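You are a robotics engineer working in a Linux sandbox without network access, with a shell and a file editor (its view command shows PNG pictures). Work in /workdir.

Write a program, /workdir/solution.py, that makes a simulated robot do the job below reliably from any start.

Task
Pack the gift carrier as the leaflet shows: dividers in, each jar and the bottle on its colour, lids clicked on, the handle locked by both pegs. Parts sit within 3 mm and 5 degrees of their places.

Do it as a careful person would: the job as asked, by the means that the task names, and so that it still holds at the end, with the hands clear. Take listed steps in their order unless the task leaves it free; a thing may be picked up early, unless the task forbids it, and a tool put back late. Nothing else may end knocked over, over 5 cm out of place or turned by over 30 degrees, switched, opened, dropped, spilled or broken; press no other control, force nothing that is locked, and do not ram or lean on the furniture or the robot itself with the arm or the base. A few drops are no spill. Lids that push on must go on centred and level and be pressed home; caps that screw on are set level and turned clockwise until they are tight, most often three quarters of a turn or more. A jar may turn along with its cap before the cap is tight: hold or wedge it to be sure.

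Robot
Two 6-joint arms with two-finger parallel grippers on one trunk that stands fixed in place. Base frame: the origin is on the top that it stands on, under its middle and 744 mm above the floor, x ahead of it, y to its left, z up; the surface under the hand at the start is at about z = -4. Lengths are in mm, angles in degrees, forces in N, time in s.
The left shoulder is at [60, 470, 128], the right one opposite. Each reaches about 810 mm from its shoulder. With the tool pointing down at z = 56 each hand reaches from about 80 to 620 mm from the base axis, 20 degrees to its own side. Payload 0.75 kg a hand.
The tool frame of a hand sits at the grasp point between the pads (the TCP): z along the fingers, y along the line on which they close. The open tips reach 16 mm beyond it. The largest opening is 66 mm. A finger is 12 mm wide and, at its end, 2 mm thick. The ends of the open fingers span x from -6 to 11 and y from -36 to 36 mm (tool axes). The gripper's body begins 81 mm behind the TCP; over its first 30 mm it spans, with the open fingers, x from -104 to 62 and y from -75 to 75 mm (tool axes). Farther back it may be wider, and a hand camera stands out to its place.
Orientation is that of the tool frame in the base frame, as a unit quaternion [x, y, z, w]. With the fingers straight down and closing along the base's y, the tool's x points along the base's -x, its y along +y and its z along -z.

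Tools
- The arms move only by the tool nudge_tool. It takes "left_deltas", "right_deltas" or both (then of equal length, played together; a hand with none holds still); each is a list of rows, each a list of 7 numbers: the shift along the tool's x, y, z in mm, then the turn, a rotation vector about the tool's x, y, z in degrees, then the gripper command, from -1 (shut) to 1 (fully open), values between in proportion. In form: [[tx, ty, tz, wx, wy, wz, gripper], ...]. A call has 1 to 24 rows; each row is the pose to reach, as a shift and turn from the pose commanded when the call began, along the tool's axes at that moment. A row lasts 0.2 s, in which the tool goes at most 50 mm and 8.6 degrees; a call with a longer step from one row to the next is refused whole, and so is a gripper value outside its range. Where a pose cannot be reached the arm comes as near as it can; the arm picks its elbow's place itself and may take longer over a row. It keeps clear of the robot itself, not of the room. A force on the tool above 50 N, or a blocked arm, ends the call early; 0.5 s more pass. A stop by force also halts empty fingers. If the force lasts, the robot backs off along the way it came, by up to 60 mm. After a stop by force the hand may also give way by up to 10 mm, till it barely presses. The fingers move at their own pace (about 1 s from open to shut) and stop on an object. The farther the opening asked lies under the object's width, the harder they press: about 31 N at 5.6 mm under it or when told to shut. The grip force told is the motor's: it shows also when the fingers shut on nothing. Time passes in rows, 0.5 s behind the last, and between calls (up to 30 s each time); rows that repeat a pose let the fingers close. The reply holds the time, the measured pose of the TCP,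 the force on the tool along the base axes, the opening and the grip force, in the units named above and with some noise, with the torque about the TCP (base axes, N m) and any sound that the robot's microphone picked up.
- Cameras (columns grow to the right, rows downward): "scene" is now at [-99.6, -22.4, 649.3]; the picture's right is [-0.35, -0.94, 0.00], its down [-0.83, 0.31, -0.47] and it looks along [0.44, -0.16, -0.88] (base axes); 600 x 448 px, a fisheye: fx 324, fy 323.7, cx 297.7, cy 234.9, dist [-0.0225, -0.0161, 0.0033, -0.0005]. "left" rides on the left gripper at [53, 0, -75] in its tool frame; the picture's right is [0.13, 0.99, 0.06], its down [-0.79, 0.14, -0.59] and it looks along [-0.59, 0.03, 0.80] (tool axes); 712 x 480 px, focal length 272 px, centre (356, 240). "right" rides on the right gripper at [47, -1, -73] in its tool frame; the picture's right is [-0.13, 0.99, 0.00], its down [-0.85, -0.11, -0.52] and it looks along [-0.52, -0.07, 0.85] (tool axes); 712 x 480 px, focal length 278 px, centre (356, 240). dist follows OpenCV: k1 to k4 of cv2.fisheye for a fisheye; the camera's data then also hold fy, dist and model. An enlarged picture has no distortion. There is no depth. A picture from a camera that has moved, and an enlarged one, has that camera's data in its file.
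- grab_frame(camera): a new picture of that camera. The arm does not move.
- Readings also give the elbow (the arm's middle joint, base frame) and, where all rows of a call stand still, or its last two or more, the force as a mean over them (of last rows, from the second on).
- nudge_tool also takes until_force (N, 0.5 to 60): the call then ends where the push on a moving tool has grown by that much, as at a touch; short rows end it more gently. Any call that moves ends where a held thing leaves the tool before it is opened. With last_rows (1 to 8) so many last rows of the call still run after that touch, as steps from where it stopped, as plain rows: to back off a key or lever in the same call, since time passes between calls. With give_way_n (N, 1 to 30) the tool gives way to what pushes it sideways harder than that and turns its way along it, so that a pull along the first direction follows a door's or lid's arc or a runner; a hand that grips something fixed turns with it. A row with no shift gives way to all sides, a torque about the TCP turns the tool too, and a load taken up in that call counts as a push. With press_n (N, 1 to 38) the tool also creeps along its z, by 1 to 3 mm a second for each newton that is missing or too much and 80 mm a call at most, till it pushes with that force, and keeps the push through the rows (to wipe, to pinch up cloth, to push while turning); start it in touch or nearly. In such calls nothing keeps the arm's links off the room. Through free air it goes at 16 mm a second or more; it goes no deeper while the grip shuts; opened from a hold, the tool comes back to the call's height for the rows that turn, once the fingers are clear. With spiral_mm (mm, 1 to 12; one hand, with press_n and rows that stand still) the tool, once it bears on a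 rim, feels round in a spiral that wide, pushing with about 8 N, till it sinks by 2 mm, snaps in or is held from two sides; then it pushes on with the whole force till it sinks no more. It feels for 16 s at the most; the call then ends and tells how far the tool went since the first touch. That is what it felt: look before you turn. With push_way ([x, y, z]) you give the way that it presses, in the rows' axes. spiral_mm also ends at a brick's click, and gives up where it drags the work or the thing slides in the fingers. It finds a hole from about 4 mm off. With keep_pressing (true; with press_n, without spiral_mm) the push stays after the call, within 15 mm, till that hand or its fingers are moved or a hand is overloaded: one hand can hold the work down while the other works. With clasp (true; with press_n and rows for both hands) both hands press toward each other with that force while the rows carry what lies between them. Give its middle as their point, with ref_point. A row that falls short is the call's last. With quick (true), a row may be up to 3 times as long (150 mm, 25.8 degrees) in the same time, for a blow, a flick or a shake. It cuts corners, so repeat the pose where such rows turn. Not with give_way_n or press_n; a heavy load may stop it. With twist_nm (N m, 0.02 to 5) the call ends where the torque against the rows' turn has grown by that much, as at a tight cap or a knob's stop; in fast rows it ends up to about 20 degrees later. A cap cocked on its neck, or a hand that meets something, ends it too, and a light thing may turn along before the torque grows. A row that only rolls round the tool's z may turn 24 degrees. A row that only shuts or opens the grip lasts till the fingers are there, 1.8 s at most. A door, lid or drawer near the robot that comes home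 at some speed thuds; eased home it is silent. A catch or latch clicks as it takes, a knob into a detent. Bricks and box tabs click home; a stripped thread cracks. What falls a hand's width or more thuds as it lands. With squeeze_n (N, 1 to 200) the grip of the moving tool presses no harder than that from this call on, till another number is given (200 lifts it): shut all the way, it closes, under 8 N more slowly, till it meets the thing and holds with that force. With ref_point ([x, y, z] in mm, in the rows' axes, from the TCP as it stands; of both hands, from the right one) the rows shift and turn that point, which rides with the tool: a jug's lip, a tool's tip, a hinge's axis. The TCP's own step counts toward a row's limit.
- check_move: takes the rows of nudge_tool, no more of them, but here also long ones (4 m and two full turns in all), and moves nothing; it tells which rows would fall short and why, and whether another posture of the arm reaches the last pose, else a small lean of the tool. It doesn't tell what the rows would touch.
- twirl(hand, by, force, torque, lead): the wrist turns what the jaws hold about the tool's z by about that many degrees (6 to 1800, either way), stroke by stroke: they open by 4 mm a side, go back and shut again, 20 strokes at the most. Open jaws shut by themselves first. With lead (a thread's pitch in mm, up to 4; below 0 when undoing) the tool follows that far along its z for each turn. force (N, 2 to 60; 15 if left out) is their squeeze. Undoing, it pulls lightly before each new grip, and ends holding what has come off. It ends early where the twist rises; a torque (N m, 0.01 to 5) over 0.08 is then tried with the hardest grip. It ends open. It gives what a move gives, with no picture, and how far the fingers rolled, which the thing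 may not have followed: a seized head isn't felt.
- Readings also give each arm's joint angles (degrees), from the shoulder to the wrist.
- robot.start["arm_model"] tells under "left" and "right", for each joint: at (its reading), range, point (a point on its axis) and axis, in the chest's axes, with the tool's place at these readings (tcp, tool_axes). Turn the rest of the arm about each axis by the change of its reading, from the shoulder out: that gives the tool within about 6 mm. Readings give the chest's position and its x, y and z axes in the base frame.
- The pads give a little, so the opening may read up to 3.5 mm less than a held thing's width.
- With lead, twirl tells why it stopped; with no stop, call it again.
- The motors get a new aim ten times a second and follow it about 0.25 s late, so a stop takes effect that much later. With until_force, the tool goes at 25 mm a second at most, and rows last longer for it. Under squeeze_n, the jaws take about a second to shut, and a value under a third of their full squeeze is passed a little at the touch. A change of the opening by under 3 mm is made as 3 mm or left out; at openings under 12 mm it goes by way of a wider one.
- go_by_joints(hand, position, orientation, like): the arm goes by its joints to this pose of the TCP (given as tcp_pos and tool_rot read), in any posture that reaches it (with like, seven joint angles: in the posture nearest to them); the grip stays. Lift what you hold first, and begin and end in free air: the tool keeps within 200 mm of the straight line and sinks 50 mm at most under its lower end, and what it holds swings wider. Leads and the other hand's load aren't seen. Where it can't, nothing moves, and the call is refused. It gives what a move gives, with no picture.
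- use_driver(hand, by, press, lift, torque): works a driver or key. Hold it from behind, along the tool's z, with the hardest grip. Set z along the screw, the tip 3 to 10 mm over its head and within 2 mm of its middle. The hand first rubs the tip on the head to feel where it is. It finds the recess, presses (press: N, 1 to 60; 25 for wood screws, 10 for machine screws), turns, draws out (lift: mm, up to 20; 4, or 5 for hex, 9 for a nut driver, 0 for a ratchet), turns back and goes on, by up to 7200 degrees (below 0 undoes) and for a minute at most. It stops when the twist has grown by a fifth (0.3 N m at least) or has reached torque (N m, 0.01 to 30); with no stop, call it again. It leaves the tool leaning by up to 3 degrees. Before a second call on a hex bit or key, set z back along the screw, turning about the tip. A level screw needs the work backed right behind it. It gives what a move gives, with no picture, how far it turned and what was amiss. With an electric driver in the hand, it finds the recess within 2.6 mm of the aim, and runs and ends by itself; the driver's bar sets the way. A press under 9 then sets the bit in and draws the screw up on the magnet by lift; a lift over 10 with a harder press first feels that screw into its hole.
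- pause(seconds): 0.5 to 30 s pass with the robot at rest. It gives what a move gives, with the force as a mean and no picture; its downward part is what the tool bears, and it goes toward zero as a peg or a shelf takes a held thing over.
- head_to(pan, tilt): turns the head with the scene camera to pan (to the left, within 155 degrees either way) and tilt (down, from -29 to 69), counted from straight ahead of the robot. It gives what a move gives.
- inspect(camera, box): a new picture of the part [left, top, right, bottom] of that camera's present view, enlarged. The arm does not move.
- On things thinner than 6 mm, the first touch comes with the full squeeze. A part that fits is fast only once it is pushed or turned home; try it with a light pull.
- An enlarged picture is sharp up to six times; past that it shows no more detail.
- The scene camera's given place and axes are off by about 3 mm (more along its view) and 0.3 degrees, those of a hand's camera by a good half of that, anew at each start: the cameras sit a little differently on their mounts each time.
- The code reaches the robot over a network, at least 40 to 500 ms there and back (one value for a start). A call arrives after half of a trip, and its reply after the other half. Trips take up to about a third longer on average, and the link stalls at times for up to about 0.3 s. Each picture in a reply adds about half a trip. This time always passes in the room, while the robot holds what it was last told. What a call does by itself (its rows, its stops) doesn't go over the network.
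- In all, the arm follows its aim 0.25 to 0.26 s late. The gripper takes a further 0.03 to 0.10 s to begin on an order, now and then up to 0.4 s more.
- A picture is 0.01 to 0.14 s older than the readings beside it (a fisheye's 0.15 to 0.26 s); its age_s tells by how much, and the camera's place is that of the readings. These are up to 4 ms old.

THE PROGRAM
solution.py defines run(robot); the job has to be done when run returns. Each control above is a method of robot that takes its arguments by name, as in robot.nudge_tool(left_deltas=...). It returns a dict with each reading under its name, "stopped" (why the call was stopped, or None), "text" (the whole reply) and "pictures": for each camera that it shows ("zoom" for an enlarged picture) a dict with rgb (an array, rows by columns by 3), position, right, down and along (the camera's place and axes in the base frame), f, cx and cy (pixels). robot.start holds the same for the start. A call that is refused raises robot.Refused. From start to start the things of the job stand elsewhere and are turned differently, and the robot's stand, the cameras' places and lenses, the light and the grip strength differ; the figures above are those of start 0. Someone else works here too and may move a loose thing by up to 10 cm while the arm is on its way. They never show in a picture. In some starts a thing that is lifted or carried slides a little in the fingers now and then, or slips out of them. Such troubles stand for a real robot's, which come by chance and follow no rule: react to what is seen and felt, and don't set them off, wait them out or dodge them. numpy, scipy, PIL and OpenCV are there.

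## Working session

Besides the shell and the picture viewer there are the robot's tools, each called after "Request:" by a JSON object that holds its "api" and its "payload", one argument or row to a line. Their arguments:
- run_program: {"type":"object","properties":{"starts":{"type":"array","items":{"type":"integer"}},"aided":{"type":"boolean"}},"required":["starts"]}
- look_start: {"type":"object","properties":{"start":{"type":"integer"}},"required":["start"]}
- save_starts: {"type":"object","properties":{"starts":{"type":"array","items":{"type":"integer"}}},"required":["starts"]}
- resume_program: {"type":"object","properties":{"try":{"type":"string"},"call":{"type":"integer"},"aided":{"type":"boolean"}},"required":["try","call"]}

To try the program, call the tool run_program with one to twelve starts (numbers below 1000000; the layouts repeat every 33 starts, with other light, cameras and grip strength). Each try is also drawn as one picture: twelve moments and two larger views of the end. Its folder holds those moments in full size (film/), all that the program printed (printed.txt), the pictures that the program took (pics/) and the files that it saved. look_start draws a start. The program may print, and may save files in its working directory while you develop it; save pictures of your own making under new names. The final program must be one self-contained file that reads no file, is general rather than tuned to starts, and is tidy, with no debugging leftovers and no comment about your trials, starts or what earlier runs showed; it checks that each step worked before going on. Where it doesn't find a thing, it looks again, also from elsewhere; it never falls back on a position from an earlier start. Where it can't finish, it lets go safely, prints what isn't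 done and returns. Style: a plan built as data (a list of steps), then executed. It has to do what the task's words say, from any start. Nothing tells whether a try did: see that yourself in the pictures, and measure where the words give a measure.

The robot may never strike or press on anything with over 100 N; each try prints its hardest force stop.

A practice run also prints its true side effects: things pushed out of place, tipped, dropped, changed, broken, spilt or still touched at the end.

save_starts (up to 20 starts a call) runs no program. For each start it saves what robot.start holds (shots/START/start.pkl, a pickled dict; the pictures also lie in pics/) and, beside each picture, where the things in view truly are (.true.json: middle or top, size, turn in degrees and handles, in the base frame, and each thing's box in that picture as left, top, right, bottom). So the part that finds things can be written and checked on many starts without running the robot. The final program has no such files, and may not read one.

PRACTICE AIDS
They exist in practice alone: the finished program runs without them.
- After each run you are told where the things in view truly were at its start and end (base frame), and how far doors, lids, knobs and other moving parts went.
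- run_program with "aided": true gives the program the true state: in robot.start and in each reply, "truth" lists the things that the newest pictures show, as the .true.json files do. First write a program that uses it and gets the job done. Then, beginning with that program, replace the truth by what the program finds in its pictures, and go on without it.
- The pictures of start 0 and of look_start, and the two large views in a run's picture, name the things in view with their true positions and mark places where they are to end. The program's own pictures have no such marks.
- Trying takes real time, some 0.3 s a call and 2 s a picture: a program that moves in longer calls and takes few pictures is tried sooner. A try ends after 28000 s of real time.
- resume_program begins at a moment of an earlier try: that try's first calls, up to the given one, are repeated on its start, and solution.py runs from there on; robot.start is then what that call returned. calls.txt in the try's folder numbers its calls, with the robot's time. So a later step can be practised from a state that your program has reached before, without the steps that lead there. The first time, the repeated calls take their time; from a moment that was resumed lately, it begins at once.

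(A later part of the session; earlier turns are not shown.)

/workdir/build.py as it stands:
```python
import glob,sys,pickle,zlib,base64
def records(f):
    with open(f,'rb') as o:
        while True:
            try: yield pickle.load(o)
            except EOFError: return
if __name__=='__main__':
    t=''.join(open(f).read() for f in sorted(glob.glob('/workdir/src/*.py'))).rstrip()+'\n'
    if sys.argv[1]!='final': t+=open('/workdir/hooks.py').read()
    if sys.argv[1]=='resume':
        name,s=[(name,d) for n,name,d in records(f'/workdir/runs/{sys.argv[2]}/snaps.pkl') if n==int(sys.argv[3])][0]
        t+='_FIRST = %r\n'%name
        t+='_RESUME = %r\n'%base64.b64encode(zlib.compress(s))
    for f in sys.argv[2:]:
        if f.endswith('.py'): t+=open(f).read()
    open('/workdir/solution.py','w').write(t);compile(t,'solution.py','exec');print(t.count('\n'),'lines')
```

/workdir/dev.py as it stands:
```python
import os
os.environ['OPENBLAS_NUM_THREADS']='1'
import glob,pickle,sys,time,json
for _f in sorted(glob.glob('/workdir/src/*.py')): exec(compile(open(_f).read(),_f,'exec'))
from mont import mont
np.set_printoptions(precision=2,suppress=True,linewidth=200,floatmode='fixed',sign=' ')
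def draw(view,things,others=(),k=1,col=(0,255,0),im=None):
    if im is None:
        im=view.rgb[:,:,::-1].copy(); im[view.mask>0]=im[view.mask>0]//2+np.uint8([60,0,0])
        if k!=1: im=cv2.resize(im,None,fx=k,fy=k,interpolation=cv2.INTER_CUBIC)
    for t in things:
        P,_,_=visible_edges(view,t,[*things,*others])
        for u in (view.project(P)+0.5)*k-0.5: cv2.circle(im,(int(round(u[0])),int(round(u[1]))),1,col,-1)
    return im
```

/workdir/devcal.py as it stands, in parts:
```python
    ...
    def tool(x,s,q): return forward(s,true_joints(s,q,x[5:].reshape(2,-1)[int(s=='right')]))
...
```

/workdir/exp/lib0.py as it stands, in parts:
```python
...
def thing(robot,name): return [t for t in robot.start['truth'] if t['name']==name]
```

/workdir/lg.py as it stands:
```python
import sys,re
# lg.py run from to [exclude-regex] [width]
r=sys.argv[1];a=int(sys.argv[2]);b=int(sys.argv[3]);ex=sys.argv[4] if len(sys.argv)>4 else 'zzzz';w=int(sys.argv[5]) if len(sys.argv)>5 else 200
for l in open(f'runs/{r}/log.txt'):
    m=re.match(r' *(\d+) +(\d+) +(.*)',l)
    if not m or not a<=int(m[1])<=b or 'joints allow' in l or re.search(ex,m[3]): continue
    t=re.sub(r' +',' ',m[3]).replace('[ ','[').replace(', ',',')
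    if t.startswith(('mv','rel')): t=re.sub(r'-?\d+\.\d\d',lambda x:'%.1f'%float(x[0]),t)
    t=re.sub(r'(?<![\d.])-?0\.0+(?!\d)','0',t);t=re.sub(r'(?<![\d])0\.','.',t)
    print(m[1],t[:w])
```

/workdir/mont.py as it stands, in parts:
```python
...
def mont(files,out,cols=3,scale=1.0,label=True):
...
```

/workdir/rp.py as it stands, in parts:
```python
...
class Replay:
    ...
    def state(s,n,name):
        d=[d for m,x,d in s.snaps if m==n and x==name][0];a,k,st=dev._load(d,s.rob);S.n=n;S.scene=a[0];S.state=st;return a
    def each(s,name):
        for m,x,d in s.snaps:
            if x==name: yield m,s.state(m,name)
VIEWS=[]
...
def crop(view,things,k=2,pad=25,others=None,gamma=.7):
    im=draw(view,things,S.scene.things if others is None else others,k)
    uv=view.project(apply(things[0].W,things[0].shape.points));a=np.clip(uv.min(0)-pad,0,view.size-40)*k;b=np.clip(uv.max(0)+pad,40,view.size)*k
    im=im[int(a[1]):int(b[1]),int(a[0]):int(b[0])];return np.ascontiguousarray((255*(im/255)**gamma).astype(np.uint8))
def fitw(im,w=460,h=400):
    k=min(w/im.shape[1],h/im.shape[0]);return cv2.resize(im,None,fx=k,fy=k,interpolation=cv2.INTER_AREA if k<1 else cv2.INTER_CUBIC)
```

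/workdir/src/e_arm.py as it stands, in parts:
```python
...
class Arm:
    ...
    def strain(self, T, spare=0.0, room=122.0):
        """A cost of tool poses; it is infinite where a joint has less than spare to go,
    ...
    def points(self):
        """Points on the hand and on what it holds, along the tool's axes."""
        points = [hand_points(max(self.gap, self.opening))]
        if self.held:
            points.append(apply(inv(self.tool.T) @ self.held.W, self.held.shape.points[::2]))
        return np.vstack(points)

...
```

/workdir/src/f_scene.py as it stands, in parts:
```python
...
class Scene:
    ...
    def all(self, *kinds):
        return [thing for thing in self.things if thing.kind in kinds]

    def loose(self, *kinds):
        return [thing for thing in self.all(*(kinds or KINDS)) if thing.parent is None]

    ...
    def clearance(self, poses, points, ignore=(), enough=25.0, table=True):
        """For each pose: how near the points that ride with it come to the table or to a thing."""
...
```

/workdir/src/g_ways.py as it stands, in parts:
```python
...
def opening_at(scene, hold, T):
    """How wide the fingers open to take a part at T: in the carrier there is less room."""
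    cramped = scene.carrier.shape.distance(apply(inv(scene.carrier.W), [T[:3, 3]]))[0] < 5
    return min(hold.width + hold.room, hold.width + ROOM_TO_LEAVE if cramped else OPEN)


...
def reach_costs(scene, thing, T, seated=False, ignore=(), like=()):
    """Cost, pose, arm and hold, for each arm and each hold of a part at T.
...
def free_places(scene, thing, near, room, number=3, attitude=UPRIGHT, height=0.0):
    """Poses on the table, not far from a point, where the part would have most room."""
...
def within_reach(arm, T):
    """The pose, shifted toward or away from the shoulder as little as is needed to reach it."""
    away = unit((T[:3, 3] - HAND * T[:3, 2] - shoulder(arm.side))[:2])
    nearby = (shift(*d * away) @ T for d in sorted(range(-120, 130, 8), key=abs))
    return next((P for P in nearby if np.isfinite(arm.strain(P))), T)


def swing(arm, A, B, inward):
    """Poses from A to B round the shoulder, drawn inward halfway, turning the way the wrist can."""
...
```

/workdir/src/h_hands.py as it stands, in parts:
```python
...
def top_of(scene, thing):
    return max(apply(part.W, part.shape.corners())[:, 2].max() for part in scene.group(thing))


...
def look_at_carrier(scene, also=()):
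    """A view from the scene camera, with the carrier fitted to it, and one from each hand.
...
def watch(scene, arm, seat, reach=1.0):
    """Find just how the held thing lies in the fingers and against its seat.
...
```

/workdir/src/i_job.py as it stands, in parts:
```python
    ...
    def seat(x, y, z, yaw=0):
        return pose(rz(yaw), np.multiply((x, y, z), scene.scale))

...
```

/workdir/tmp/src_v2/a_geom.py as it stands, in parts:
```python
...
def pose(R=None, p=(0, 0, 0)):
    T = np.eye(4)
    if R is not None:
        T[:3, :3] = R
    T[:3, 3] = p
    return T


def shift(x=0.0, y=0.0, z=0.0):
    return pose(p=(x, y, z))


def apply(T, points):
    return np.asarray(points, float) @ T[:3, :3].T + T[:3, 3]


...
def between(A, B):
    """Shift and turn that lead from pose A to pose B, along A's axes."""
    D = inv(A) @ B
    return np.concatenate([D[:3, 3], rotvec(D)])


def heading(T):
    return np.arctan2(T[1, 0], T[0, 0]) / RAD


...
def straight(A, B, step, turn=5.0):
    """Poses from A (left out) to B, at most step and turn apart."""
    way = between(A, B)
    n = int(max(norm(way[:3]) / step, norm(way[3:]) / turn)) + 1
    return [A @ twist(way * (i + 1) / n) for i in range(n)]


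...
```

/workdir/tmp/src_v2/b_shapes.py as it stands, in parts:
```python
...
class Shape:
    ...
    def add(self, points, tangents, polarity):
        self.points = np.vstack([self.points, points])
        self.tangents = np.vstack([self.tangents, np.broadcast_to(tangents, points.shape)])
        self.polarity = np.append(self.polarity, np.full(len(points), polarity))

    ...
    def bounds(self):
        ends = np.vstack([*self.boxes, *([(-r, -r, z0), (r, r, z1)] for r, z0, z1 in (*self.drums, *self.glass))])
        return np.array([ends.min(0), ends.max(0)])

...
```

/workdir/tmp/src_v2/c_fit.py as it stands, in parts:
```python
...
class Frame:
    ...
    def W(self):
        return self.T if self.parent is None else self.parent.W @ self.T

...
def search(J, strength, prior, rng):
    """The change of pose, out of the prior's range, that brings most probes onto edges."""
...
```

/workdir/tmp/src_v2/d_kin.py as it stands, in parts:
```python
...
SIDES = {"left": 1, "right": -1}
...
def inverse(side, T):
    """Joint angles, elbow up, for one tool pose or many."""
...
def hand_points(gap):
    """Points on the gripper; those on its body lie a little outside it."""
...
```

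View /workdir/runs/022_start39/film.png

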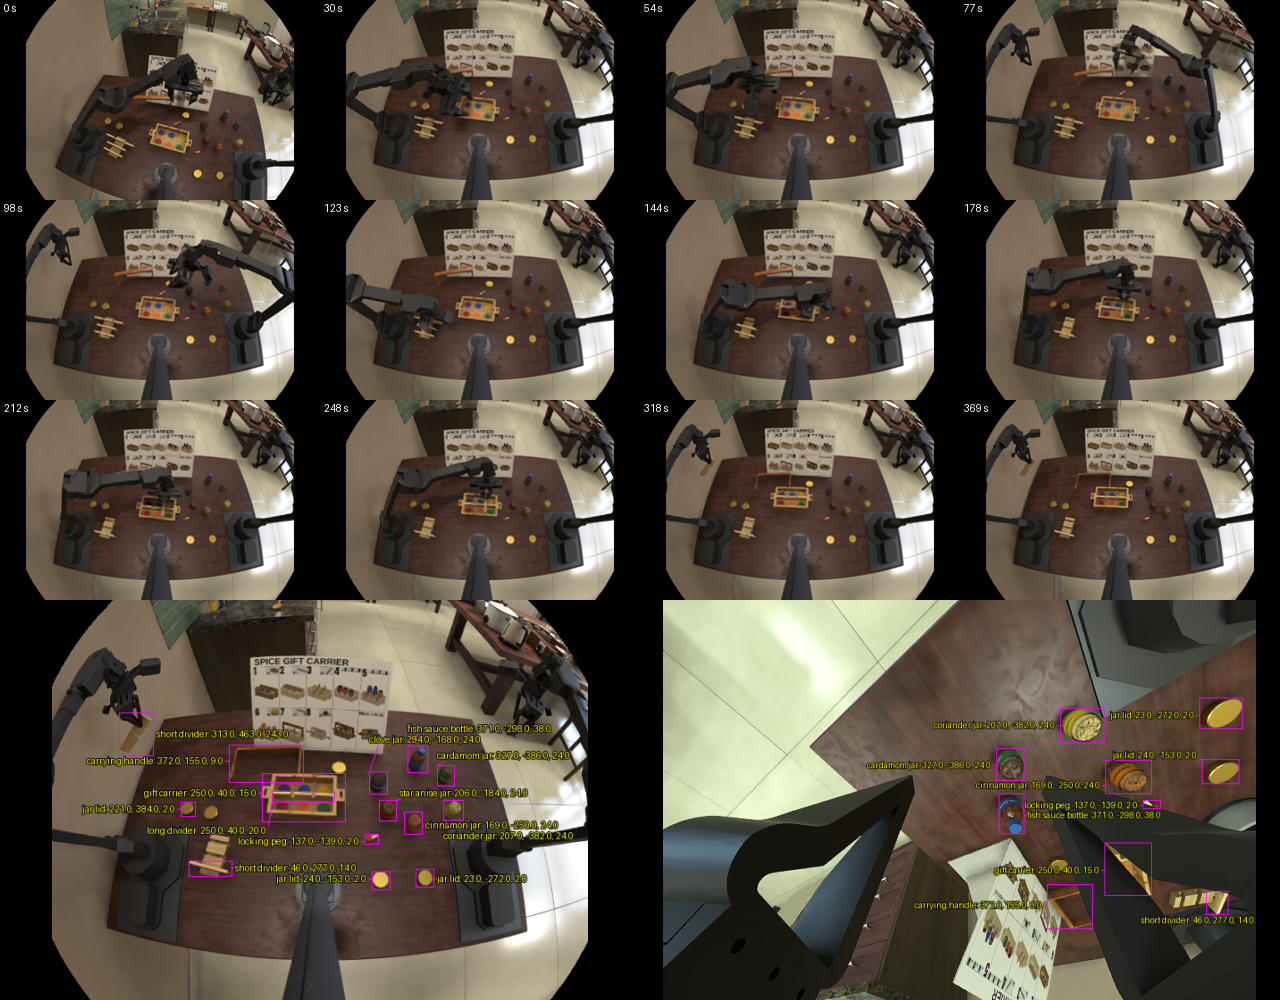

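```bash
cd /workdir && python3 lg.py 022_start39 125 215 'fit|>watch|TEXT' 200 | grep -v "mv [12] " | tail -48; cat rp.py; sed -n 1,200p src/b_shapes.py | grep -n "divider\|carrier\|rack" 
```

```text
125 mv 3 [216.8 -22.9 60.3] miss [-1.7 -.2 -2.0] [.1 .4 -.1] gap 6.3
130 mv 5 [216.9 -22.8 45.3] miss [-.6 -1.3 7.1] [-.6 0 -.3] gap 6.3
133 rel [3.4 .3 19.4 1.6 -2.5 -.3] pads [3.7 -.1 -2.0 .3 10.7 .5] fix [.6 .3 -.5 .1 -.1 0]
135 mv 3 [218.4 -23.9 52.7] miss [-1.7 .2 .9] [-.1 0 0] gap 6.3
139 mv 5 [218.4 -23.9 43.7] miss [.3 -1.6 8.6] [-.8 -.1 .1] gap 6.3
142 rel [3.9 -.5 19.6 .8 -1.2 -.1] pads [4.6 -.1 -3.0 .4 12.1 .5] fix [.5 0 -.6 .1 -.1 -.1]
147 mv 5 [221.4 -26.6 42.9] miss [.4 -1.2 8.4] [-.6 -.1 0] gap 6.3
150 rel [4.9 -.3 18.0 0 2.7 -.7] pads [6.8 -.2 -4.8 -.2 9.6 .7] fix [.4 0 -1.1 0 -.1 -.1]
156 mv 7 [228.3 -28.1 40.6] miss [3.2 -.8 12.3] [-.8 -.3 .1] gap 6.3
159 rel [5.4 0 20.2 .4 3.5 -.5] pads [8.0 -.1 -5.8 -.5 6.5 .5] fix [.7 0 -.6 0 -.1 -.1]
165 mv 7 [237.8 -29.2 39.0] miss [-3.2 -2.4 12.3] [-.9 -.1 -.3] gap 6.3
168 rel [4.3 .4 19.2 .3 4.4 -.5] pads [7.7 -.5 -5.6 -1.2 2.3 .4] fix [.4 .1 -.8 .1 -.1 -.1]
174 mv 7 [241.3 -31.4 38.4] miss [-2.7 -2.1 11.7] [-.8 -.1 0] gap 6.3
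177 rel [3.1 .4 18.4 .8 5.5 0] pads [7.6 -.3 -5.8 -1.3 -2.9 -.1] fix [.8 .3 -.5 .1 -.1 -.1]
178 mv 3 [243.8 -33.7 52.1] miss [.3 -.6 -1.0] [-.2 .3 .1] gap 6.6
183 mv 6 [244.4 -33.1 37.1] miss [-.1 -1.3 11.1] [-.8 -.1 .1] gap 6.6
186 rel [.8 .5 15.7 1.0 6.9 .1] pads [6.4 -.3 -4.7 -1.0 -9.8 -.5] fix [.5 .2 -.6 .1 -.1 0]
187 mv 3 [248.3 -34.5 52.1] miss [-2.2 -.4 -5.6] [.3 .3 -.1] gap 6.6
192 mv 5 [247.2 -33.3 37.1] miss [.4 -.1 8.6] [-.2 .1 .2] gap 6.6
195 rel [7.5 .2 31.7 .5 6.9 -.1] pads [24.4 -1.2 -30.8 -.1 -16.9 .1] fix [1.1 -.4 -.6 .3 -.1 -.1]
196 mv 4 [253.4 -32.5 19.2] miss [-1.4 -1.9 14.0] [-.7 .3 .7] gap 6.6
197 mv 7 [253.5 -33.1 13.2] miss [-1.4 -2.4 19.9] [-.7 .2 1.1] gap 6.6
198 mv 7 [253.5 -33.1 13.2] miss [-1.2 -2.7 19.9] [-.8 -.1 1.3] gap 6.6
199 mv 7 [253.5 -33.1 13.2] miss [.3 -4.7 19.6] [-1.2 -.5 1.3] gap 6.6
200 mv 7 [253.5 -33.1 13.2] miss [.8 -5.1 19.5] [-1.4 -.6 1.5] gap 6.6
201 mv 15 [253.5 -33.1 4.2] miss [1.1 -5.3 28.8] [-1.6 -.6 1.7] gap 6.6
201 SETBACK the left arm was stopped: stopped in row 10 (left hand): the force on the tool passed its limit at 54 N (the readings are from after the stop); the commanded pose is now the measured one
201 >recover
202 mv 5 [254.5 -38.5 48.0] miss [6.1 4.3 -10.5] [.8 -.6 .1] gap 6.6
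204 mv 35 [330.0 440.0 280.0] miss [7.7 11.5 -19.2] [.7 2.8 .3] gap 6.6
212 scene carrier@[251,40,-6] leaflet@[419,3,-6] shortdivider@[49,277,-4] bottle@[371,-298,-7] jar@[170,-250,-6]h36 jar@[208,-382,-6]h53 jar@[207,-184,-7]h11 jar@[327,-386,-6]h115 jar@[295,-168,-6]h-74 li
212 >put_aside left
212 SETBACK there is no room to set the short divider down
212 >recover
from dev import *
from build import records
exec(compile(open('/workdir/hooks.py').read(),'hooks.py','exec'),sys.modules['dev'].__dict__)
from dev import *
import dev
S=dev._S;S.save=False;S.out='/dev/null'
class Diverged(Exception): pass
class Replay:
    Refused=RuntimeError
    def __init__(s,run):
        s.run=run;s.R={n:(name,k,r) for n,name,k,r in records(f'runs/{run}/replies.pkl')}
        f=f"shots/{run.split('start')[1]}/start.pkl"
        s.start=s.R[0][2] if 0 in s.R else pickle.load(open(f,'rb')) if os.path.exists(f) else None
        s.snaps=list(records(f'runs/{run}/snaps.pkl')) if os.path.exists(f'runs/{run}/snaps.pkl') else []
        ns=[n for n in s.R if n and s.R[n][2]['pictures']];fs=sorted((f for f in glob.glob(f'runs/{run}/pics/*.png') if '/000_' not in f),key=lambda f:int(f.split('/')[-1].split('_')[0]))
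        if len(ns)!=len(fs): print('pics',len(ns),len(fs))
        s.files=dict(zip(ns[::-1],fs[::-1]))
        s.rob=dev._Rob(s)
    def reply(s,n):
        name,k,r=s.R[n];r=dict(r);r['pictures']={c:dict(p,n=n,rgb=cv2.imread(s.files[n])[:,:,::-1].copy()) for c,p in r['pictures'].items()};return r
    def pic(s,n): return list(s.reply(n)['pictures'].values())[0]
    def __getattr__(s,name):
        def call(**k):
            if S.n+1 not in s.R or s.R[S.n+1][0]!=name: raise Diverged(name)
            return s.reply(S.n+1)
        return call
    def state(s,n,name):
        d=[d for m,x,d in s.snaps if m==n and x==name][0];a,k,st=dev._load(d,s.rob);S.n=n;S.scene=a[0];S.state=st;return a
    def each(s,name):
        for m,x,d in s.snaps:
            if x==name: yield m,s.state(m,name)
VIEWS=[]
dev._patch(View,'__init__',None,lambda s,*a:(VIEWS.append(s),VIEWS.__delitem__(slice(0,-12))))
def crop(view,things,k=2,pad=25,others=None,gamma=.7):
    im=draw(view,things,S.scene.things if others is None else others,k)
    uv=view.project(apply(things[0].W,things[0].shape.points));a=np.clip(uv.min(0)-pad,0,view.size-40)*k;b=np.clip(uv.max(0)+pad,40,view.size)*k
    im=im[int(a[1]):int(b[1]),int(a[0]):int(b[0])];return np.ascontiguousarray((255*(im/255)**gamma).astype(np.uint8))
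def fitw(im,w=460,h=400):
    k=min(w/im.shape[1],h/im.shape[0]);return cv2.resize(im,None,fx=k,fy=k,interpolation=cv2.INTER_AREA if k<1 else cv2.INTER_CUBIC)
148:def carrier_shape():
178:def long_divider_shape():
188:def short_divider_shape():
198:def rack_shape():
```

```bash
cd /workdir && sed -n 135,235p src/b_shapes.py; cat > t44.py <<'EOF'
from rp import *
r=Replay(sys.argv[1]);ims=[]
for n in map(int,sys.argv[2:]):
    scene,arm,seat,*rest=r.state(n,'watch')
    VIEWS.clear();watch(scene,arm,seat,*rest)
    for v in VIEWS[:2]: ims.append(fitw(crop(v,[arm.held],3,15),520,330))
    T=[t for k in (n+1,n+2) for t in r.R[k][2].get('truth') or [] if 'divider' in t['name'] or 'carrier' in t['name']]
    print(n,between(seat.W,arm.held.W).round(1),apply(arm.held.W,arm.held.shape.bounds().mean(0)).round(1),scene.carrier.T[:2,3].round(1),{(t['name'][:5],*t['centre'],t['yaw'],t['tilt']) for t in T if abs(t['centre'][1])<150})
mont(ims,'tmp/m.png',2,1)
EOF
python3 t44.py 022_start39 96 104 112 121 130
```

```text
def patch(xs, ys, zs):
    return np.array(list(itertools.product(xs, ys, zs)), float)


def band(radius, zs):
    return np.array([rz(a) @ (radius, 0, z) for a in range(0, 360, 10) for z in zs])


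def mirrored(half):
    return half + [(-x, z) for x, z in half[::-1]]


def carrier_shape():
    s, groove = Shape(5), 4.75
    half = [(96, -65), (96, -20), (SOCKET_END, -20), (SOCKET_END, 20), (96, 20), (96, 65)]
    outer = half + [(-x, -y) for x, y in half]
    s.loop([(x, y, RIM) for x, y in outer], 1)
    s.rectangle(-96, 96, -65, 65, 0, step=10)
    for x, y in outer:
        if (abs(x), abs(y)) != (96, 20):
            s.line((x, y, 3), (x, y, RIM), step=8)
    half = [(86, -56), (86, -groove), (91, -groove), (91, groove), (86, groove), (86, 56)]
    for x in (30, -30):
        half += [(x + groove, 56), (x + groove, 61), (x - groove, 61), (x - groove, 56)]
    s.loop([(x, y, RIM) for x, y in half] + [(-x, -y, RIM) for x, y in half], -1)
    s.box(-96, 96, -65, 65, 0, FLOOR)
    for cell in CELLS:
        s.circle(18.8, FLOOR + 0.35, centre=cell, n=20)
    for k in (-1, 1):
        s.rectangle(*sorted((105 * k, 112.6 * k)), -12.8, 12.8, RIM, -1, 3)
        s.hole(SOCKET_END * k, PEG_HOLE, 4, -k)
        s.box(96 * k, SOCKET_END * k, -20, 20, 0, RIM)
        s.box(91 * k, 96 * k, -65, 65, 0, RIM)
        s.box(-96, 96, 61 * k, 65 * k, 0, RIM)
        for x0, x1 in ((-96, -30 - groove), (groove - 30, 30 - groove), (30 + groove, 96)):
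            s.box(x0, x1, 56 * k, 65 * k, 0, RIM)
        for m in (-1, 1):
            s.box(86 * k, 96 * k, groove * m, 65 * m, 0, RIM)
    s.paint = patch((-60, 0, 60), (-60, 60), [RIM])
    return s


def long_divider_shape():
    s = Shape(6)
    s.prism(mirrored([(90.45, 0), (90.45, 33.9), (34.8, 33.9), (34.8, 16.6), (25.2, 16.6), (25.2, 33.9)]), 3.9)
    s.box(-90.45, 90.45, -3.9, 3.9, 0, 16.6)
    for x0, x1 in ((-90.45, -34.8), (-25.2, 25.2), (34.8, 90.45)):
        s.box(x0, x1, -3.9, 3.9, 0, 33.9)
    s.paint = patch((-80, -60, -45, -15, 0, 15, 45, 60, 80), (-3.9, 3.9), [30])
    return s


def short_divider_shape():
    s = Shape(5)
    s.prism(mirrored([(4.8, 17.3), (4.8, 0), (60.45, 0), (60.45, 33.9)]), 3.9)
    s.box(-60.45, 60.45, -3.9, 3.9, 17.3, 33.9)
    for k in (-1, 1):
        s.box(4.8 * k, 60.45 * k, -3.9, 3.9, 0, 33.9)
    s.paint = patch(range(-50, 60, 10), (-3.9, 3.9), [30])
    return s


def rack_shape():
    s = Shape(6)
    for y0, y1 in ((-57.2, -45), (-35, -5), (5, 35), (45, 57.2)):
        s.rectangle(-30, 30, y0, y1, 17.5)
        s.box(-30, 30, y0, y1, 0, 17.5)
    s.rectangle(-30, 30, -57.2, 57.2, 0, step=12)
    s.paint = patch((-20, 0, 20), (-51, -20, 20, 51), [17.5])
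    return s


def jar_shape():
    s = Shape()
    for radius, z, n in ((22, 1.1, 16), (22.4, 17.2, 48), (22.4, 43.9, 48), (20.6, 46.9, 20), (18.6, 61.5, 20)):
        s.circle(radius, z, n=n)
    s.drum(22.4, 17.2, 43.9)
    for radius, z0, z1 in ((22, 0.5, 18), (20.6, 41, 46.9), (16, 44, 56)):
        s.drum(radius, z0, z1, flanks=False)
    s.glass = np.array([(22, 0, 48), (18.5, 0, 62)])
    s.paint = band(22.5, (20, 25, 36, 39, 42))
    return s


def bottle_shape():
    s = Shape()
    for radius, z, n in ((22, 1.1, 16), (22.4, 17.2, 48), (22.4, 43.6, 48), (21.6, 57.4, 24),
                         (11.85, 77.1, 28), (11.85, 93.3, 28)):
        s.circle(radius, z, n=n)
    s.drum(22.4, 17.2, 43.6)
    s.drum(11.85, 77.1, 93.3)
    for radius, z0, z1 in ((22, 0.5, 18), (21.6, 40, 57.4), (16, 56, 68), (8, 67, 79)):
        s.drum(radius, z0, z1, flanks=False)
    s.paint = band(22.5, (20, 25, 36, 39, 42))
    return s


def lid_shape():
    s = Shape()
    for radius, z, n in ((21.2, 15.5, 48), (22.3, 13.3, 24), (22.3, 0.1, 32)):
96 [ 1.00  0.70 29.40  0.70  0.50 -0.00] [180.30 -19.90  48.30] [ 185.00    8.20] {('gift ', 183.0, 8.0, 15.0, -97.0, 0), ('short', 177.0, -20.0, 52.0, 173.0, 1), ('long ', 183.0, 8.0, 20.0, 83.0, 0)}
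104 [ 1.10 -1.00 28.10 -0.90 -0.50 -0.50] [180.60 -18.50  47.00] [ 185.00    8.30] {('gift ', 183.0, 8.0, 15.0, -97.0, 0), ('long ', 183.0, 8.0, 20.0, 83.0, 0), ('short', 178.0, -18.0, 51.0, 173.0, 1)}
112 [ 1.80  0.20 13.20  1.20 -3.50  0.20] [180.30 -18.80  32.10] [ 184.60    8.60] {('short', 180.0, -19.0, 39.0, 173.0, 13), ('gift ', 183.0, 9.0, 15.0, -97.0, 0), ('long ', 183.0, 9.0, 20.0, 83.0, 0)}
121 [ 4.30 -0.30 15.50 -0.60 -4.40 -0.30] [178.20 -18.50  34.40] [ 184.60    8.70] {('gift ', 183.0, 9.0, 15.0, -97.0, 0), ('short', 179.0, -19.0, 39.0, 173.0, 13), ('long ', 183.0, 9.0, 20.0, 83.0, 0)}
130 [ 3.40  0.30 19.40  1.60 -2.50 -0.30] [179.30 -19.20  38.40] [ 185.40    7.90] {('long ', 184.0, 8.0, 20.0, 83.0, 0), ('short', 181.0, -20.0, 41.0, 173.0, 10), ('gift ', 184.0, 8.0, 15.0, -97.0, 0)}
```

View /workdir/tmp/m.png

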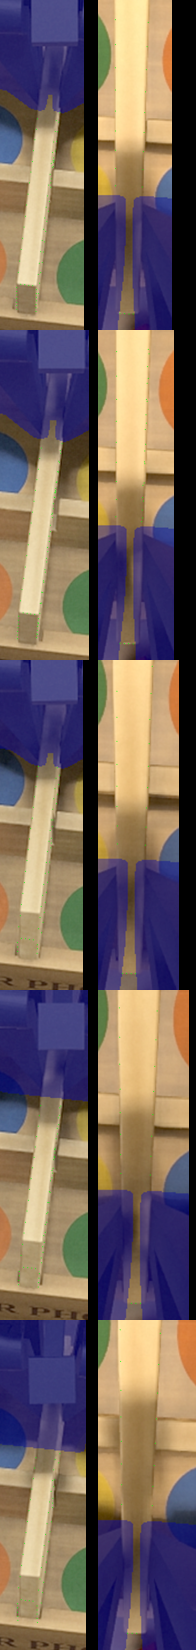

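```bash
cd /workdir && cat src/d_kin.py; cat > t45.py <<'EOF'
import glob,re,numpy as np
from build import records
for run in sorted(glob.glob('runs/022_*')):
    R={n:k for n,name,k,r in records(f'{run}/replies.pkl')}
    o={'left':[],'right':[]}
    for l in open(run+'/log.txt'):
        m=re.search(r'fit \[(\d+)\] carrier (\S+)/(\d+) \| frame',l)
        if m and int(m[1])>55: o[R[int(m[1])]['camera']].append((float(m[2]),int(m[3])))
    print(run,*[(s,len(v),np.percentile(v,[10,50],axis=0).round(2).tolist()) for s,v in o.items() if v])
EOF
python3 t45.py
```

```text
# ---------------------------------------------------------------- the arms' kinematics

SIDES = {"left": 1, "right": -1}
UPPER, CRANK, FORE, HAND = 300.0, 60.0, 300.0, 199.7


def shoulder(side):
    return np.array([60.0, 470.0 * SIDES[side], 128.0])


def linkage(side, q):
    """Tool pose, and a point on each joint's axis and its direction."""
    waist = rz(q[0])
    upper = waist @ ry(q[1])
    fore = upper @ ry(q[2]) @ rz(q[3])
    hand = fore @ ry(q[4]) @ rz(q[5])
    base = shoulder(side)
    elbow = base + upper @ [CRANK, 0, UPPER]
    wrist = elbow + FORE * fore[:, 2]
    return (pose(hand, wrist + HAND * hand[:, 2]), np.array([base, base, elbow, wrist, wrist, wrist]),
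            np.array([EZ, waist[:, 1], waist[:, 1], fore[:, 2], fore[:, 1], hand[:, 2]]))


def forward(side, q):
    return linkage(side, q)[0]


def inverse(side, T):
    """Joint angles, elbow up, for one tool pose or many."""
    w = T[..., :3, 3] - HAND * T[..., :3, 2] - shoulder(side)
    a, d, bend = np.hypot(CRANK, UPPER), norm(w, axis=-1), np.arctan2(CRANK, UPPER)
    q0 = np.arctan2(w[..., 1], w[..., 0])
    q1 = (np.arctan2(np.hypot(w[..., 0], w[..., 1]), w[..., 2]) - bend
          - np.arccos(np.clip((a * a + d * d - FORE ** 2) / (2 * a * d), -1, 1)))
    q2 = np.pi + bend - np.arccos(np.clip((a * a + FORE ** 2 - d * d) / (2 * a * FORE), -1, 1))
    y = np.stack([-np.sin(q0), np.cos(q0), 0 * q0], -1)
    z = np.stack([np.cos(q0) * np.sin(q1 + q2), np.sin(q0) * np.sin(q1 + q2), np.cos(q1 + q2)], -1)
    M = np.stack([np.cross(y, z), y, z], -2) @ T[..., :3, :3]
    return np.stack([q0, q1, q2, np.arctan2(M[..., 1, 2], M[..., 0, 2]),
                     np.arccos(np.clip(M[..., 2, 2], -1, 1)), np.arctan2(M[..., 2, 1], -M[..., 2, 0])], -1) / RAD


def jacobian(side, q):
    """Shift and turn of the tool, along the base's axes, for one degree of each joint."""
    T, points, axes = linkage(side, q)
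    return np.vstack([np.cross(axes, T[:3, 3] - points).T * RAD, axes.T])


def gravity(side, q):
    """Rough torque of the arm's own weight on each joint (N m)."""
    _, points, axes = linkage(side, q)
    torque = np.zeros(6)
    for weight, centre, joints in ((8, (points[1] + points[2]) / 2, 2), (7, (points[2] + points[3]) / 2, 3),
                                   (9, points[3] + 80 * axes[5], 6)):
        torque[:joints] += 1e-3 * weight * (np.cross(EZ, centre - points) * axes).sum(1)[:joints]
    return torque


def strain(side, q, spare=0.0):
    """A cost of postures: small where they are easy, infinite where a joint has less than spare to go."""
    waist, upper, elbow, roll, pitch, last = np.moveaxis(q, -1, 0)
    beyond_foot = SIDES[side] * np.sin(waist * RAD) * upper
    possible = np.min([elbow - 23, 170 - elbow, 72 - abs(upper), 82 - abs(roll), pitch - 13, 124 - pitch,
                       170 - abs(last), 165 - abs(waist), 16 - beyond_foot], axis=0) > spare
    cost = ((np.maximum(60 - elbow, 0) / 22) ** 2 + (np.maximum(35 - pitch, 0) / 15) ** 2
            + (roll / 60) ** 2 + (last / 150) ** 2)
    return np.where(possible, cost, np.inf)


def down(yaw=0.0, tilt=0.0):
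    """The tool pointing down and, by tilt, toward the direction yaw."""
    return rz(yaw) @ ry(180 - tilt)


# The gripper along the tool's axes. A finger is given by sections: z, then its span in x and in y.
PAD = np.array([3.0, 0.0, 12.0])
FINGER = np.array([(16, -2.5, 8.5, 0, 2.5), (0, -8, 13, 0, 9), (-20, -15, 19, 1, 17.5),
                   (-40, -22, 30, 4, 30), (-52, -25, 32, 4, 35), (-66, -25, 32, 4, 35)])
BODY = np.array([((-22, -75, -101), (33, 75, -72)), ((20, -14, -98), (66, 14, -66)),
                 ((-116, -24, -140), (-38, 24, -92)), ((-40, -26, -225), (26, 26, -84))])
OUTLINE = np.vstack([patch(*np.linspace(*box, 3).T) for box in BODY] + [patch([0], (-36, 36), (16, -40))])


def finger_sections(gap, levels):
    x0, x1, y0, y1 = (np.interp(-np.array(levels), -FINGER[:, 0], column) for column in FINGER.T[1:])
    ring = [(x, y + gap / 2, levels) for x in (x0, (x0 + x1) / 2, x1) for y in (y0, y1)]
    points = np.transpose(ring, (0, 2, 1)).reshape(-1, 3)
    return [points, points * (1, -1, 1)]


def hand_blocks(gap):
    """The corners of convex blocks that make up the gripper."""
    return finger_sections(gap, FINGER[:, 0]) + [patch(*box.T) for box in BODY]


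def hand_points(gap):
    """Points on the gripper; those on its body lie a little outside it."""
    points = finger_sections(gap, np.array([16, 10, 3, -5, -14, -25, -38, -52, -66.0]))
    for low, high in BODY[:3] + [[-3], [3]]:
        xs, ys = (np.linspace(a, b, int((b - a) / 18) + 2) for a, b in zip(low[:2], high[:2]))
        points += [patch(xs, ys, [high[2]]), patch(xs[[0, -1]], ys[::2], [low[2]])]
    return np.vstack(points + [patch((-45, 0, 45), (-35, 0, 35), (-135, -170, -205, -240))])


runs/022_start0 ('left', 47, [[0.0, 0.0], [0.0, 0.0]]) ('right', 27, [[0.0, 0.0], [0.0, 0.0]])
runs/022_start1 ('left', 24, [[0.0, 0.0], [0.0, 0.0]]) ('right', 35, [[0.0, 0.0], [0.0, 0.0]])
runs/022_start10 ('left', 36, [[0.0, 0.0], [0.0, 0.0]]) ('right', 27, [[0.0, 0.0], [0.0, 0.0]])
runs/022_start12 ('left', 36, [[0.0, 0.0], [0.0, 0.0]]) ('right', 29, [[0.0, 0.0], [0.82, 68.0]])
runs/022_start16 ('left', 25, [[0.0, 0.0], [0.0, 0.0]]) ('right', 53, [[0.0, 0.0], [0.0, 0.0]])
runs/022_start19 ('left', 28, [[0.0, 0.0], [0.0, 0.0]]) ('right', 21, [[0.0, 0.0], [0.0, 0.0]])
runs/022_start3 ('left', 30, [[0.0, 0.0], [0.0, 0.0]]) ('right', 29, [[0.0, 0.0], [0.0, 0.0]])
runs/022_start38 ('left', 31, [[0.0, 0.0], [0.0, 0.0]]) ('right', 33, [[0.0, 0.0], [0.0, 0.0]])
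runs/022_start39 ('right', 16, [[0.0, 0.0], [0.0, 0.0]])
runs/022_start4 ('left', 30, [[0.0, 0.0], [0.0, 0.0]]) ('right', 29, [[0.0, 0.0], [0.0, 0.0]])
runs/022_start40 ('left', 33, [[0.0, 0.0], [0.0, 0.0]]) ('right', 26, [[0.0, 0.0], [0.0, 0.0]])
runs/022_start9 ('left', 36, [[0.0, 0.0], [0.0, 0.0]]) ('right', 24, [[0.0, 0.0], [0.4, 16.0]])
```

```bash
cd /workdir && cat > t46.py <<'EOF'
from rp import *
ims=[]
for run in sys.argv[1:]:
    r=Replay(run);seen=set()
    for n,a in r.each('watch'):
        if a[1].side in seen or not a[2].parent: continue
        seen.add(a[1].side);VIEWS.clear();look_at_carrier(a[0],[a[1].held])
        v=VIEWS[2 if a[1].side=='left' else 1];print(v.size,v.f,v.mask.mean())
        ims.append(fitw(draw(v,[a[0].carrier],a[0].things,1),420,300))
        if len(seen)==2: break
mont(ims,'tmp/m.png',4,1)
EOF
python3 t46.py 022_start0 022_start12 022_start16 021_start13
```

```text
[ 712  480] 894.1 0.906372893258427
[ 712  480] 914.4 0.9246488764044943
[ 712  480] 916.5 0.6535375702247191
[ 712  480] 812.3 1.0
[ 712  480] 1124.1 0.9999268492509363
[ 712  480] 812.7 0.906127106741573
[ 712  480] 1027.1 0.9439899344569288
[ 712  480] 730.9 1.0
```

View /workdir/tmp/m.png

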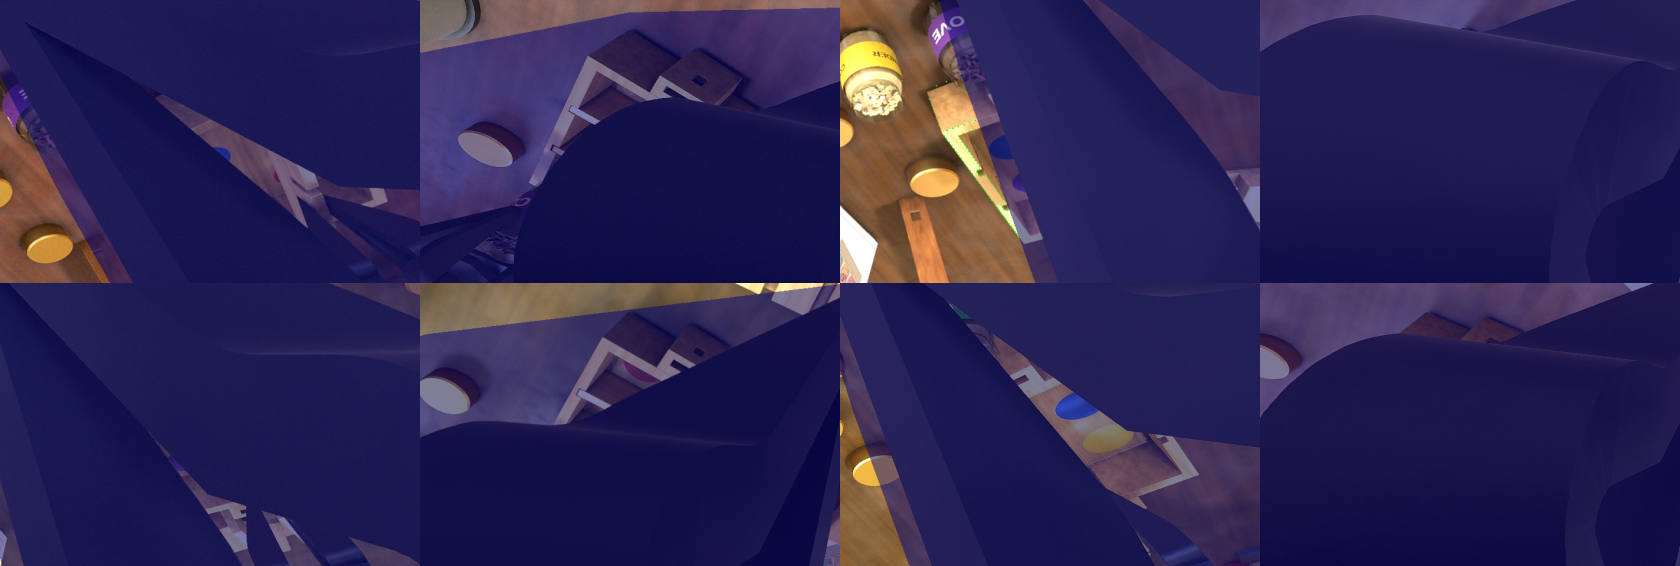

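```bash
cd /workdir && cat > t47.py <<'EOF'
from rp import *
r=Replay('022_start16')
for n in (2,14,18,28,30,34):
    R=r.R[n][2]
    for s in SIDES:
        if s+'_tcp_pos' in R: print(s,R[s+'_joint angles'],inverse(s,pose(Rotation.from_quat(R[s+'_tool_rot']).as_matrix(),R[s+'_tcp_pos'])).round(1))
print([(j['range']) for j in r.start['arm_model']['left']['joints']] if 'joints' in r.start['arm_model']['left'] else r.start['arm_model']['left'].keys())
EOF
python3 t47.py; python3 lg.py 022_start16 52 160 'fit|>watch|TEXT|mv [1-6] |>locate|fingers' 200 | head -60; cat t42.py
```

```text
left [6.6, -14.7, 0.0, 96.8, -0.1, 98.9, -48.6] [ -6.50 -14.80  96.90   0.00  98.80  48.60]
right [-6.2, -14.9, 0.0, 96.9, -0.1, 98.8, -61.2] [ -6.30 -15.00  97.00  -0.00  98.80 -61.20]
left [6.4, -15.7, 0.0, 96.7, -0.1, 99.1, -48.7] [ -6.40 -15.70  96.80   0.00  99.00  48.70]
right [64.8, 22.0, 0.0, 64.8, -10.8, 70.1, -153.8] [  64.80   22.00   64.70  -10.80   70.30 -153.80]
left [6.4, -15.7, 0.0, 96.7, -0.1, 99.1, -48.7] [ -6.40 -15.70  96.80   0.00  99.00  48.70]
right [29.7, -2.2, 0.0, 114.2, 43.5, 60.7, -90.2] [ 29.80  -2.30 114.30  43.60  60.60 -90.20]
left [6.4, -15.7, 0.0, 96.7, -0.1, 99.1, -48.7] [ -6.40 -15.70  96.80   0.00  99.00  48.70]
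right [68.8, 0.9, 0.0, 104.6, -4.7, 50.0, 11.0] [ 68.80   0.90 104.70  -4.80  49.90  11.20]
dict_keys(['at', 'range', 'point', 'axis', 'slides', 'tcp', 'tool_axes'])
58 scene carrier@[286,89,-9] leaflet@[499,-24,-8] handle@[417,254,-10] longdivider@[350,315,-7] shortdivider@[310,310,-7] shortdivider@[271,305,-7] bottle@[435,-119,-9] jar@[367,-218,-9]h54 jar@[317,-99,
58 >search_table
58 >perform long divider
58 >take left long divider@[350,315,-7] cost 18.8 tilt 40 seat q[-2,6,136,-60,48,125]
58 SETBACK the left hand finds no clear way
58 >recover
67 scene carrier@[286,89,-9] leaflet@[499,-24,-8] handle@[417,254,-10] longdivider@[350,315,-7] shortdivider@[310,310,-7] shortdivider@[271,305,-7] bottle@[435,-119,-9] jar@[367,-218,-9]h54 jar@[317,-99,
67 >search_table
67 >perform long divider
67 >take left long divider@[350,315,-7] cost 20.4 tilt 48 [60.0,120.0] q[2,9,138,-69,53,137]
67 SETBACK the left hand finds no clear way
67 >recover
76 scene carrier@[286,89,-9] leaflet@[499,-24,-8] handle@[417,254,-10] longdivider@[350,315,-7] shortdivider@[310,310,-7] shortdivider@[271,305,-7] bottle@[435,-119,-9] jar@[367,-218,-9]h54 jar@[317,-99,
76 >search_table
76 >perform long divider
76 >take left long divider@[350,315,-7] cost 22.8 tilt 40 seat q[-2,6,136,-60,48,125]
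76 SETBACK the left hand finds no clear way
76 >recover
85 scene carrier@[286,89,-9] leaflet@[499,-24,-8] handle@[417,254,-10] longdivider@[350,315,-7] shortdivider@[310,310,-7] shortdivider@[271,305,-7] bottle@[435,-119,-9] jar@[367,-218,-9]h54 jar@[317,-99,
85 >search_table
85 >perform long divider
85 >take left long divider@[350,315,-7] cost 24.4 tilt 48 [60.0,120.0] q[2,9,138,-69,53,137]
85 SETBACK the left hand finds no clear way
85 >recover
94 scene carrier@[286,89,-9] leaflet@[499,-24,-8] handle@[417,254,-10] longdivider@[350,315,-7] shortdivider@[310,310,-7] shortdivider@[271,305,-7] bottle@[435,-119,-9] jar@[367,-218,-9]h54 jar@[317,-99,
94 >search_table
94 >perform long divider
94 >take left handle@[417,254,-10] cost 24.5 tilt 0 [450.0,300.0] q[-32,14,92,-1,74,58]
95 mv 13 [416.8 251.1 148.1] miss [-1.5 1.1 2.4] [0 .1 .1] gap 36.0
104 >set_down left
105 mv 7 [450.0 297.0 135.7] miss [.2 1.4 0] [.1 0 .2] gap 23.2
107 rel [-1.1 1.2 13.6 .9 .6 -.3] pads [-1.5 .3 1.5 .8 -.9 .5] fix [0 0 0 0 0 0]
108 mv 8 [449.5 298.2 120.7] miss [1.1 0 1.5] [-.1 .2 -.3] gap 23.2
109 >let_go left
112 >take left long divider@[350,315,-7] cost 6.4 tilt 0 seat q[-29,8,121,-1,51,53]
113 mv 13 [350.8 312.4 58.9] miss [-.7 0 -.6] [.1 .2 -.3] gap 20.2
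121 >slot_in left
122 mv 16 [286.0 86.1 81.3] miss [-.3 -.6 -.4] [-.2 0 0] gap 7.0
125 rel [.5 .2 46.0 .3 .1 -.1] pads [0 .2 -.3 .2 0 .1] fix [.8 -.1 -.1 0 -.1 -.1]
130 rel [.7 .2 27.8 .2 -.2 .1] pads [-.1 .2 -.2 .3 0 .1] fix [.7 0 -.1 -.1 -.1 -.1]
135 >let_go left carrier@[286,89,-9]
140 >measure long divider@[286,88,2] left
140 MEASURED long divider .6 .4 [-.44 -.34 .02] [-.41 -.13 .03] seat [0,0]
140 >perform short divider 1
140 >take left short divider@[271,305,-7] cost 6.9 tilt 12 seat q[-48,8,122,7,60,30]
141 mv 18 [275.1 268.1 59.3] miss [1.1 -1.0 .7] [0 -.1 0] gap 19.8
149 >slot_in left
150 mv 17 [322.3 57.2 82.3] miss [-2.3 .1 -.3] [.1 .2 0] gap 6.8
153 rel [5.4 -.1 49.6 .1 -.8 .1] pads [2.8 .2 -2.7 .1 .8 -.1] fix [.1 .3 -.2 0 -.2 0]
from rp import *
Arm.tried=[]
R=Replay('020_start12');n=[s[0] for s in R.snaps if s[1]=='perform'][-1];sc,step,plan,done=R.state(n,'perform');th=sc.loose('peg')[0]
t=time.time();print(dev._brief(plan_carry(sc,th,sc.carrier.W@step.seat)),time.time()-t)
sc.things=sc.things[:1]
for kind in('peg','lid','jar','bottle'):
  for r in(115,125,135,150,170,190):
    o=[]
    for a in range(0,180,15) if kind=='peg' else [0]:
        t=sc.new(kind,pose(rz(40+a),shoulder('right')*(1,1,0)+rz(40)@(r,0,sc.level)));c=min(x[0] for x in reach_costs(sc,t,t.W));o.append('%.0f'%c)
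    print(kind,r,*o,end=' | ' if kind!='peg' else '\n')
  print()
R=Replay('020_start16');sc,step,plan,done=R.state(49,'perform');t=time.time();print(dev._brief(plan_carry(sc,sc.loose('long divider')[0],sc.carrier.W@step.seat)),time.time()-t)
R=Replay('020_start10');n=[s[0] for s in R.snaps if s[1]=='perform'][-1];sc,step,plan,done=R.state(n,'perform');print(dev._brief(plan_carry(sc,sc.loose('lid')[0],done[step.on].W@step.seat)))
```

```bash
cd /workdir && cat > t48.py <<'EOF'
from rp import *
r=Replay('022_start16');sc,carry=r.state(58,'take');arm,thing=carry.arm,carry.thing
arm.opening=opening_at(sc,carry.hold,thing.W);rise=top_of(sc,thing)+32-(thing.W@carry.taken)[2,3]
B=shift(z=rise)@thing.W@carry.taken;A=arm.tool.T;points=arm.points();print('gap',arm.gap,arm.opening,B[:3,3])
for height in (110,170,230):
    C,D=(within_reach(arm,shift(z=height-T[2,3])@T) if T[2,3]<height else T for T in (A,B))
    across=swing(arm,C,D,0);drop=straight(D,B,14)
    print(height,D[:3,3],np.isfinite(arm.strain(np.array(across))).all(),sc.clearance(across,points,[arm.tool],16).min(),sc.clearance(drop,points,[arm.tool],9),sc.clearance(drop,hand_points(20),[arm.tool],9).min())
r=Replay('022_start19');n=[s[0] for s in r.snaps if s[1]=='perform'][-1];sc,step,plan,done=r.state(n,'perform')
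seat=sc.carrier.W@step.seat
for th in sc.loose('peg'):
    print(th.W[:3,3],heading(th.W))
    for arm in sc.arms:
        print(arm.side,'start',' '.join('%.0f'%c[0] for c in reach_costs(sc,th,th.W) if c[2] is arm))
for arm in sc.arms: print(arm.side,'end',' '.join('%.0f'%c[0] for c in reach_costs(sc,th,seat,True) if c[2] is arm))
print([p[:2,3] for p in free_places(sc,th,(140,0),45)][::8])
EOF
python3 t48.py
```

```text
gap 66.0 20.005830199032964 [ 348.29  332.69   58.90]
110 [ 348.29  332.69  110.00] True 11.656826673012805 [ 8.01  2.08 -1.30 -0.96] 9.0
170 [ 348.29  332.69  170.00] True 16.0 [ 9.00  9.00  9.00  9.00  8.35  2.08 -0.19 -0.96] 9.0
230 [ 348.29  332.69  230.00] True 16.0 [ 9.00  9.00  9.00  9.00  9.00  9.00  9.00  9.00  9.00  8.02  2.08 -0.91 -0.96] 9.0
[ 104.96 -310.30   -7.37] 2.5748674625334695
left start inf inf inf inf inf inf inf inf inf inf inf inf inf inf inf inf inf inf inf inf inf inf inf inf inf inf inf inf inf inf inf inf inf inf inf inf inf inf inf inf inf inf inf inf
right start inf inf inf inf inf inf inf inf inf inf inf inf inf inf inf inf inf inf 16 inf inf inf inf inf inf inf inf inf 6 inf 6 inf inf inf inf inf inf inf inf inf inf inf inf inf
[ 43.44 313.09  -7.51] -158.8723575010383
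left start inf inf inf inf inf inf inf inf 15 inf inf inf inf inf inf inf inf inf 16 inf inf inf inf inf inf inf inf inf 6 inf 11 inf inf inf inf inf inf inf inf inf inf inf inf inf
right start inf inf inf inf inf inf inf inf inf inf inf inf inf inf inf inf inf inf inf inf inf inf inf inf inf inf inf inf inf inf inf inf inf inf inf inf inf inf inf inf inf inf inf inf
left end inf inf inf inf inf inf inf inf inf inf inf inf inf inf inf inf inf inf inf inf inf inf inf inf inf inf inf inf inf inf inf inf inf inf inf inf inf inf inf inf inf inf inf inf
right end inf inf inf inf inf inf inf inf inf inf inf inf inf inf inf inf inf inf inf inf inf inf inf inf inf inf inf inf inf inf inf inf inf inf inf inf inf inf inf inf inf inf inf inf
[array([  90.32,  120.00]), array([  60.32, -150.00]), array([330.32, -90.00])]
```

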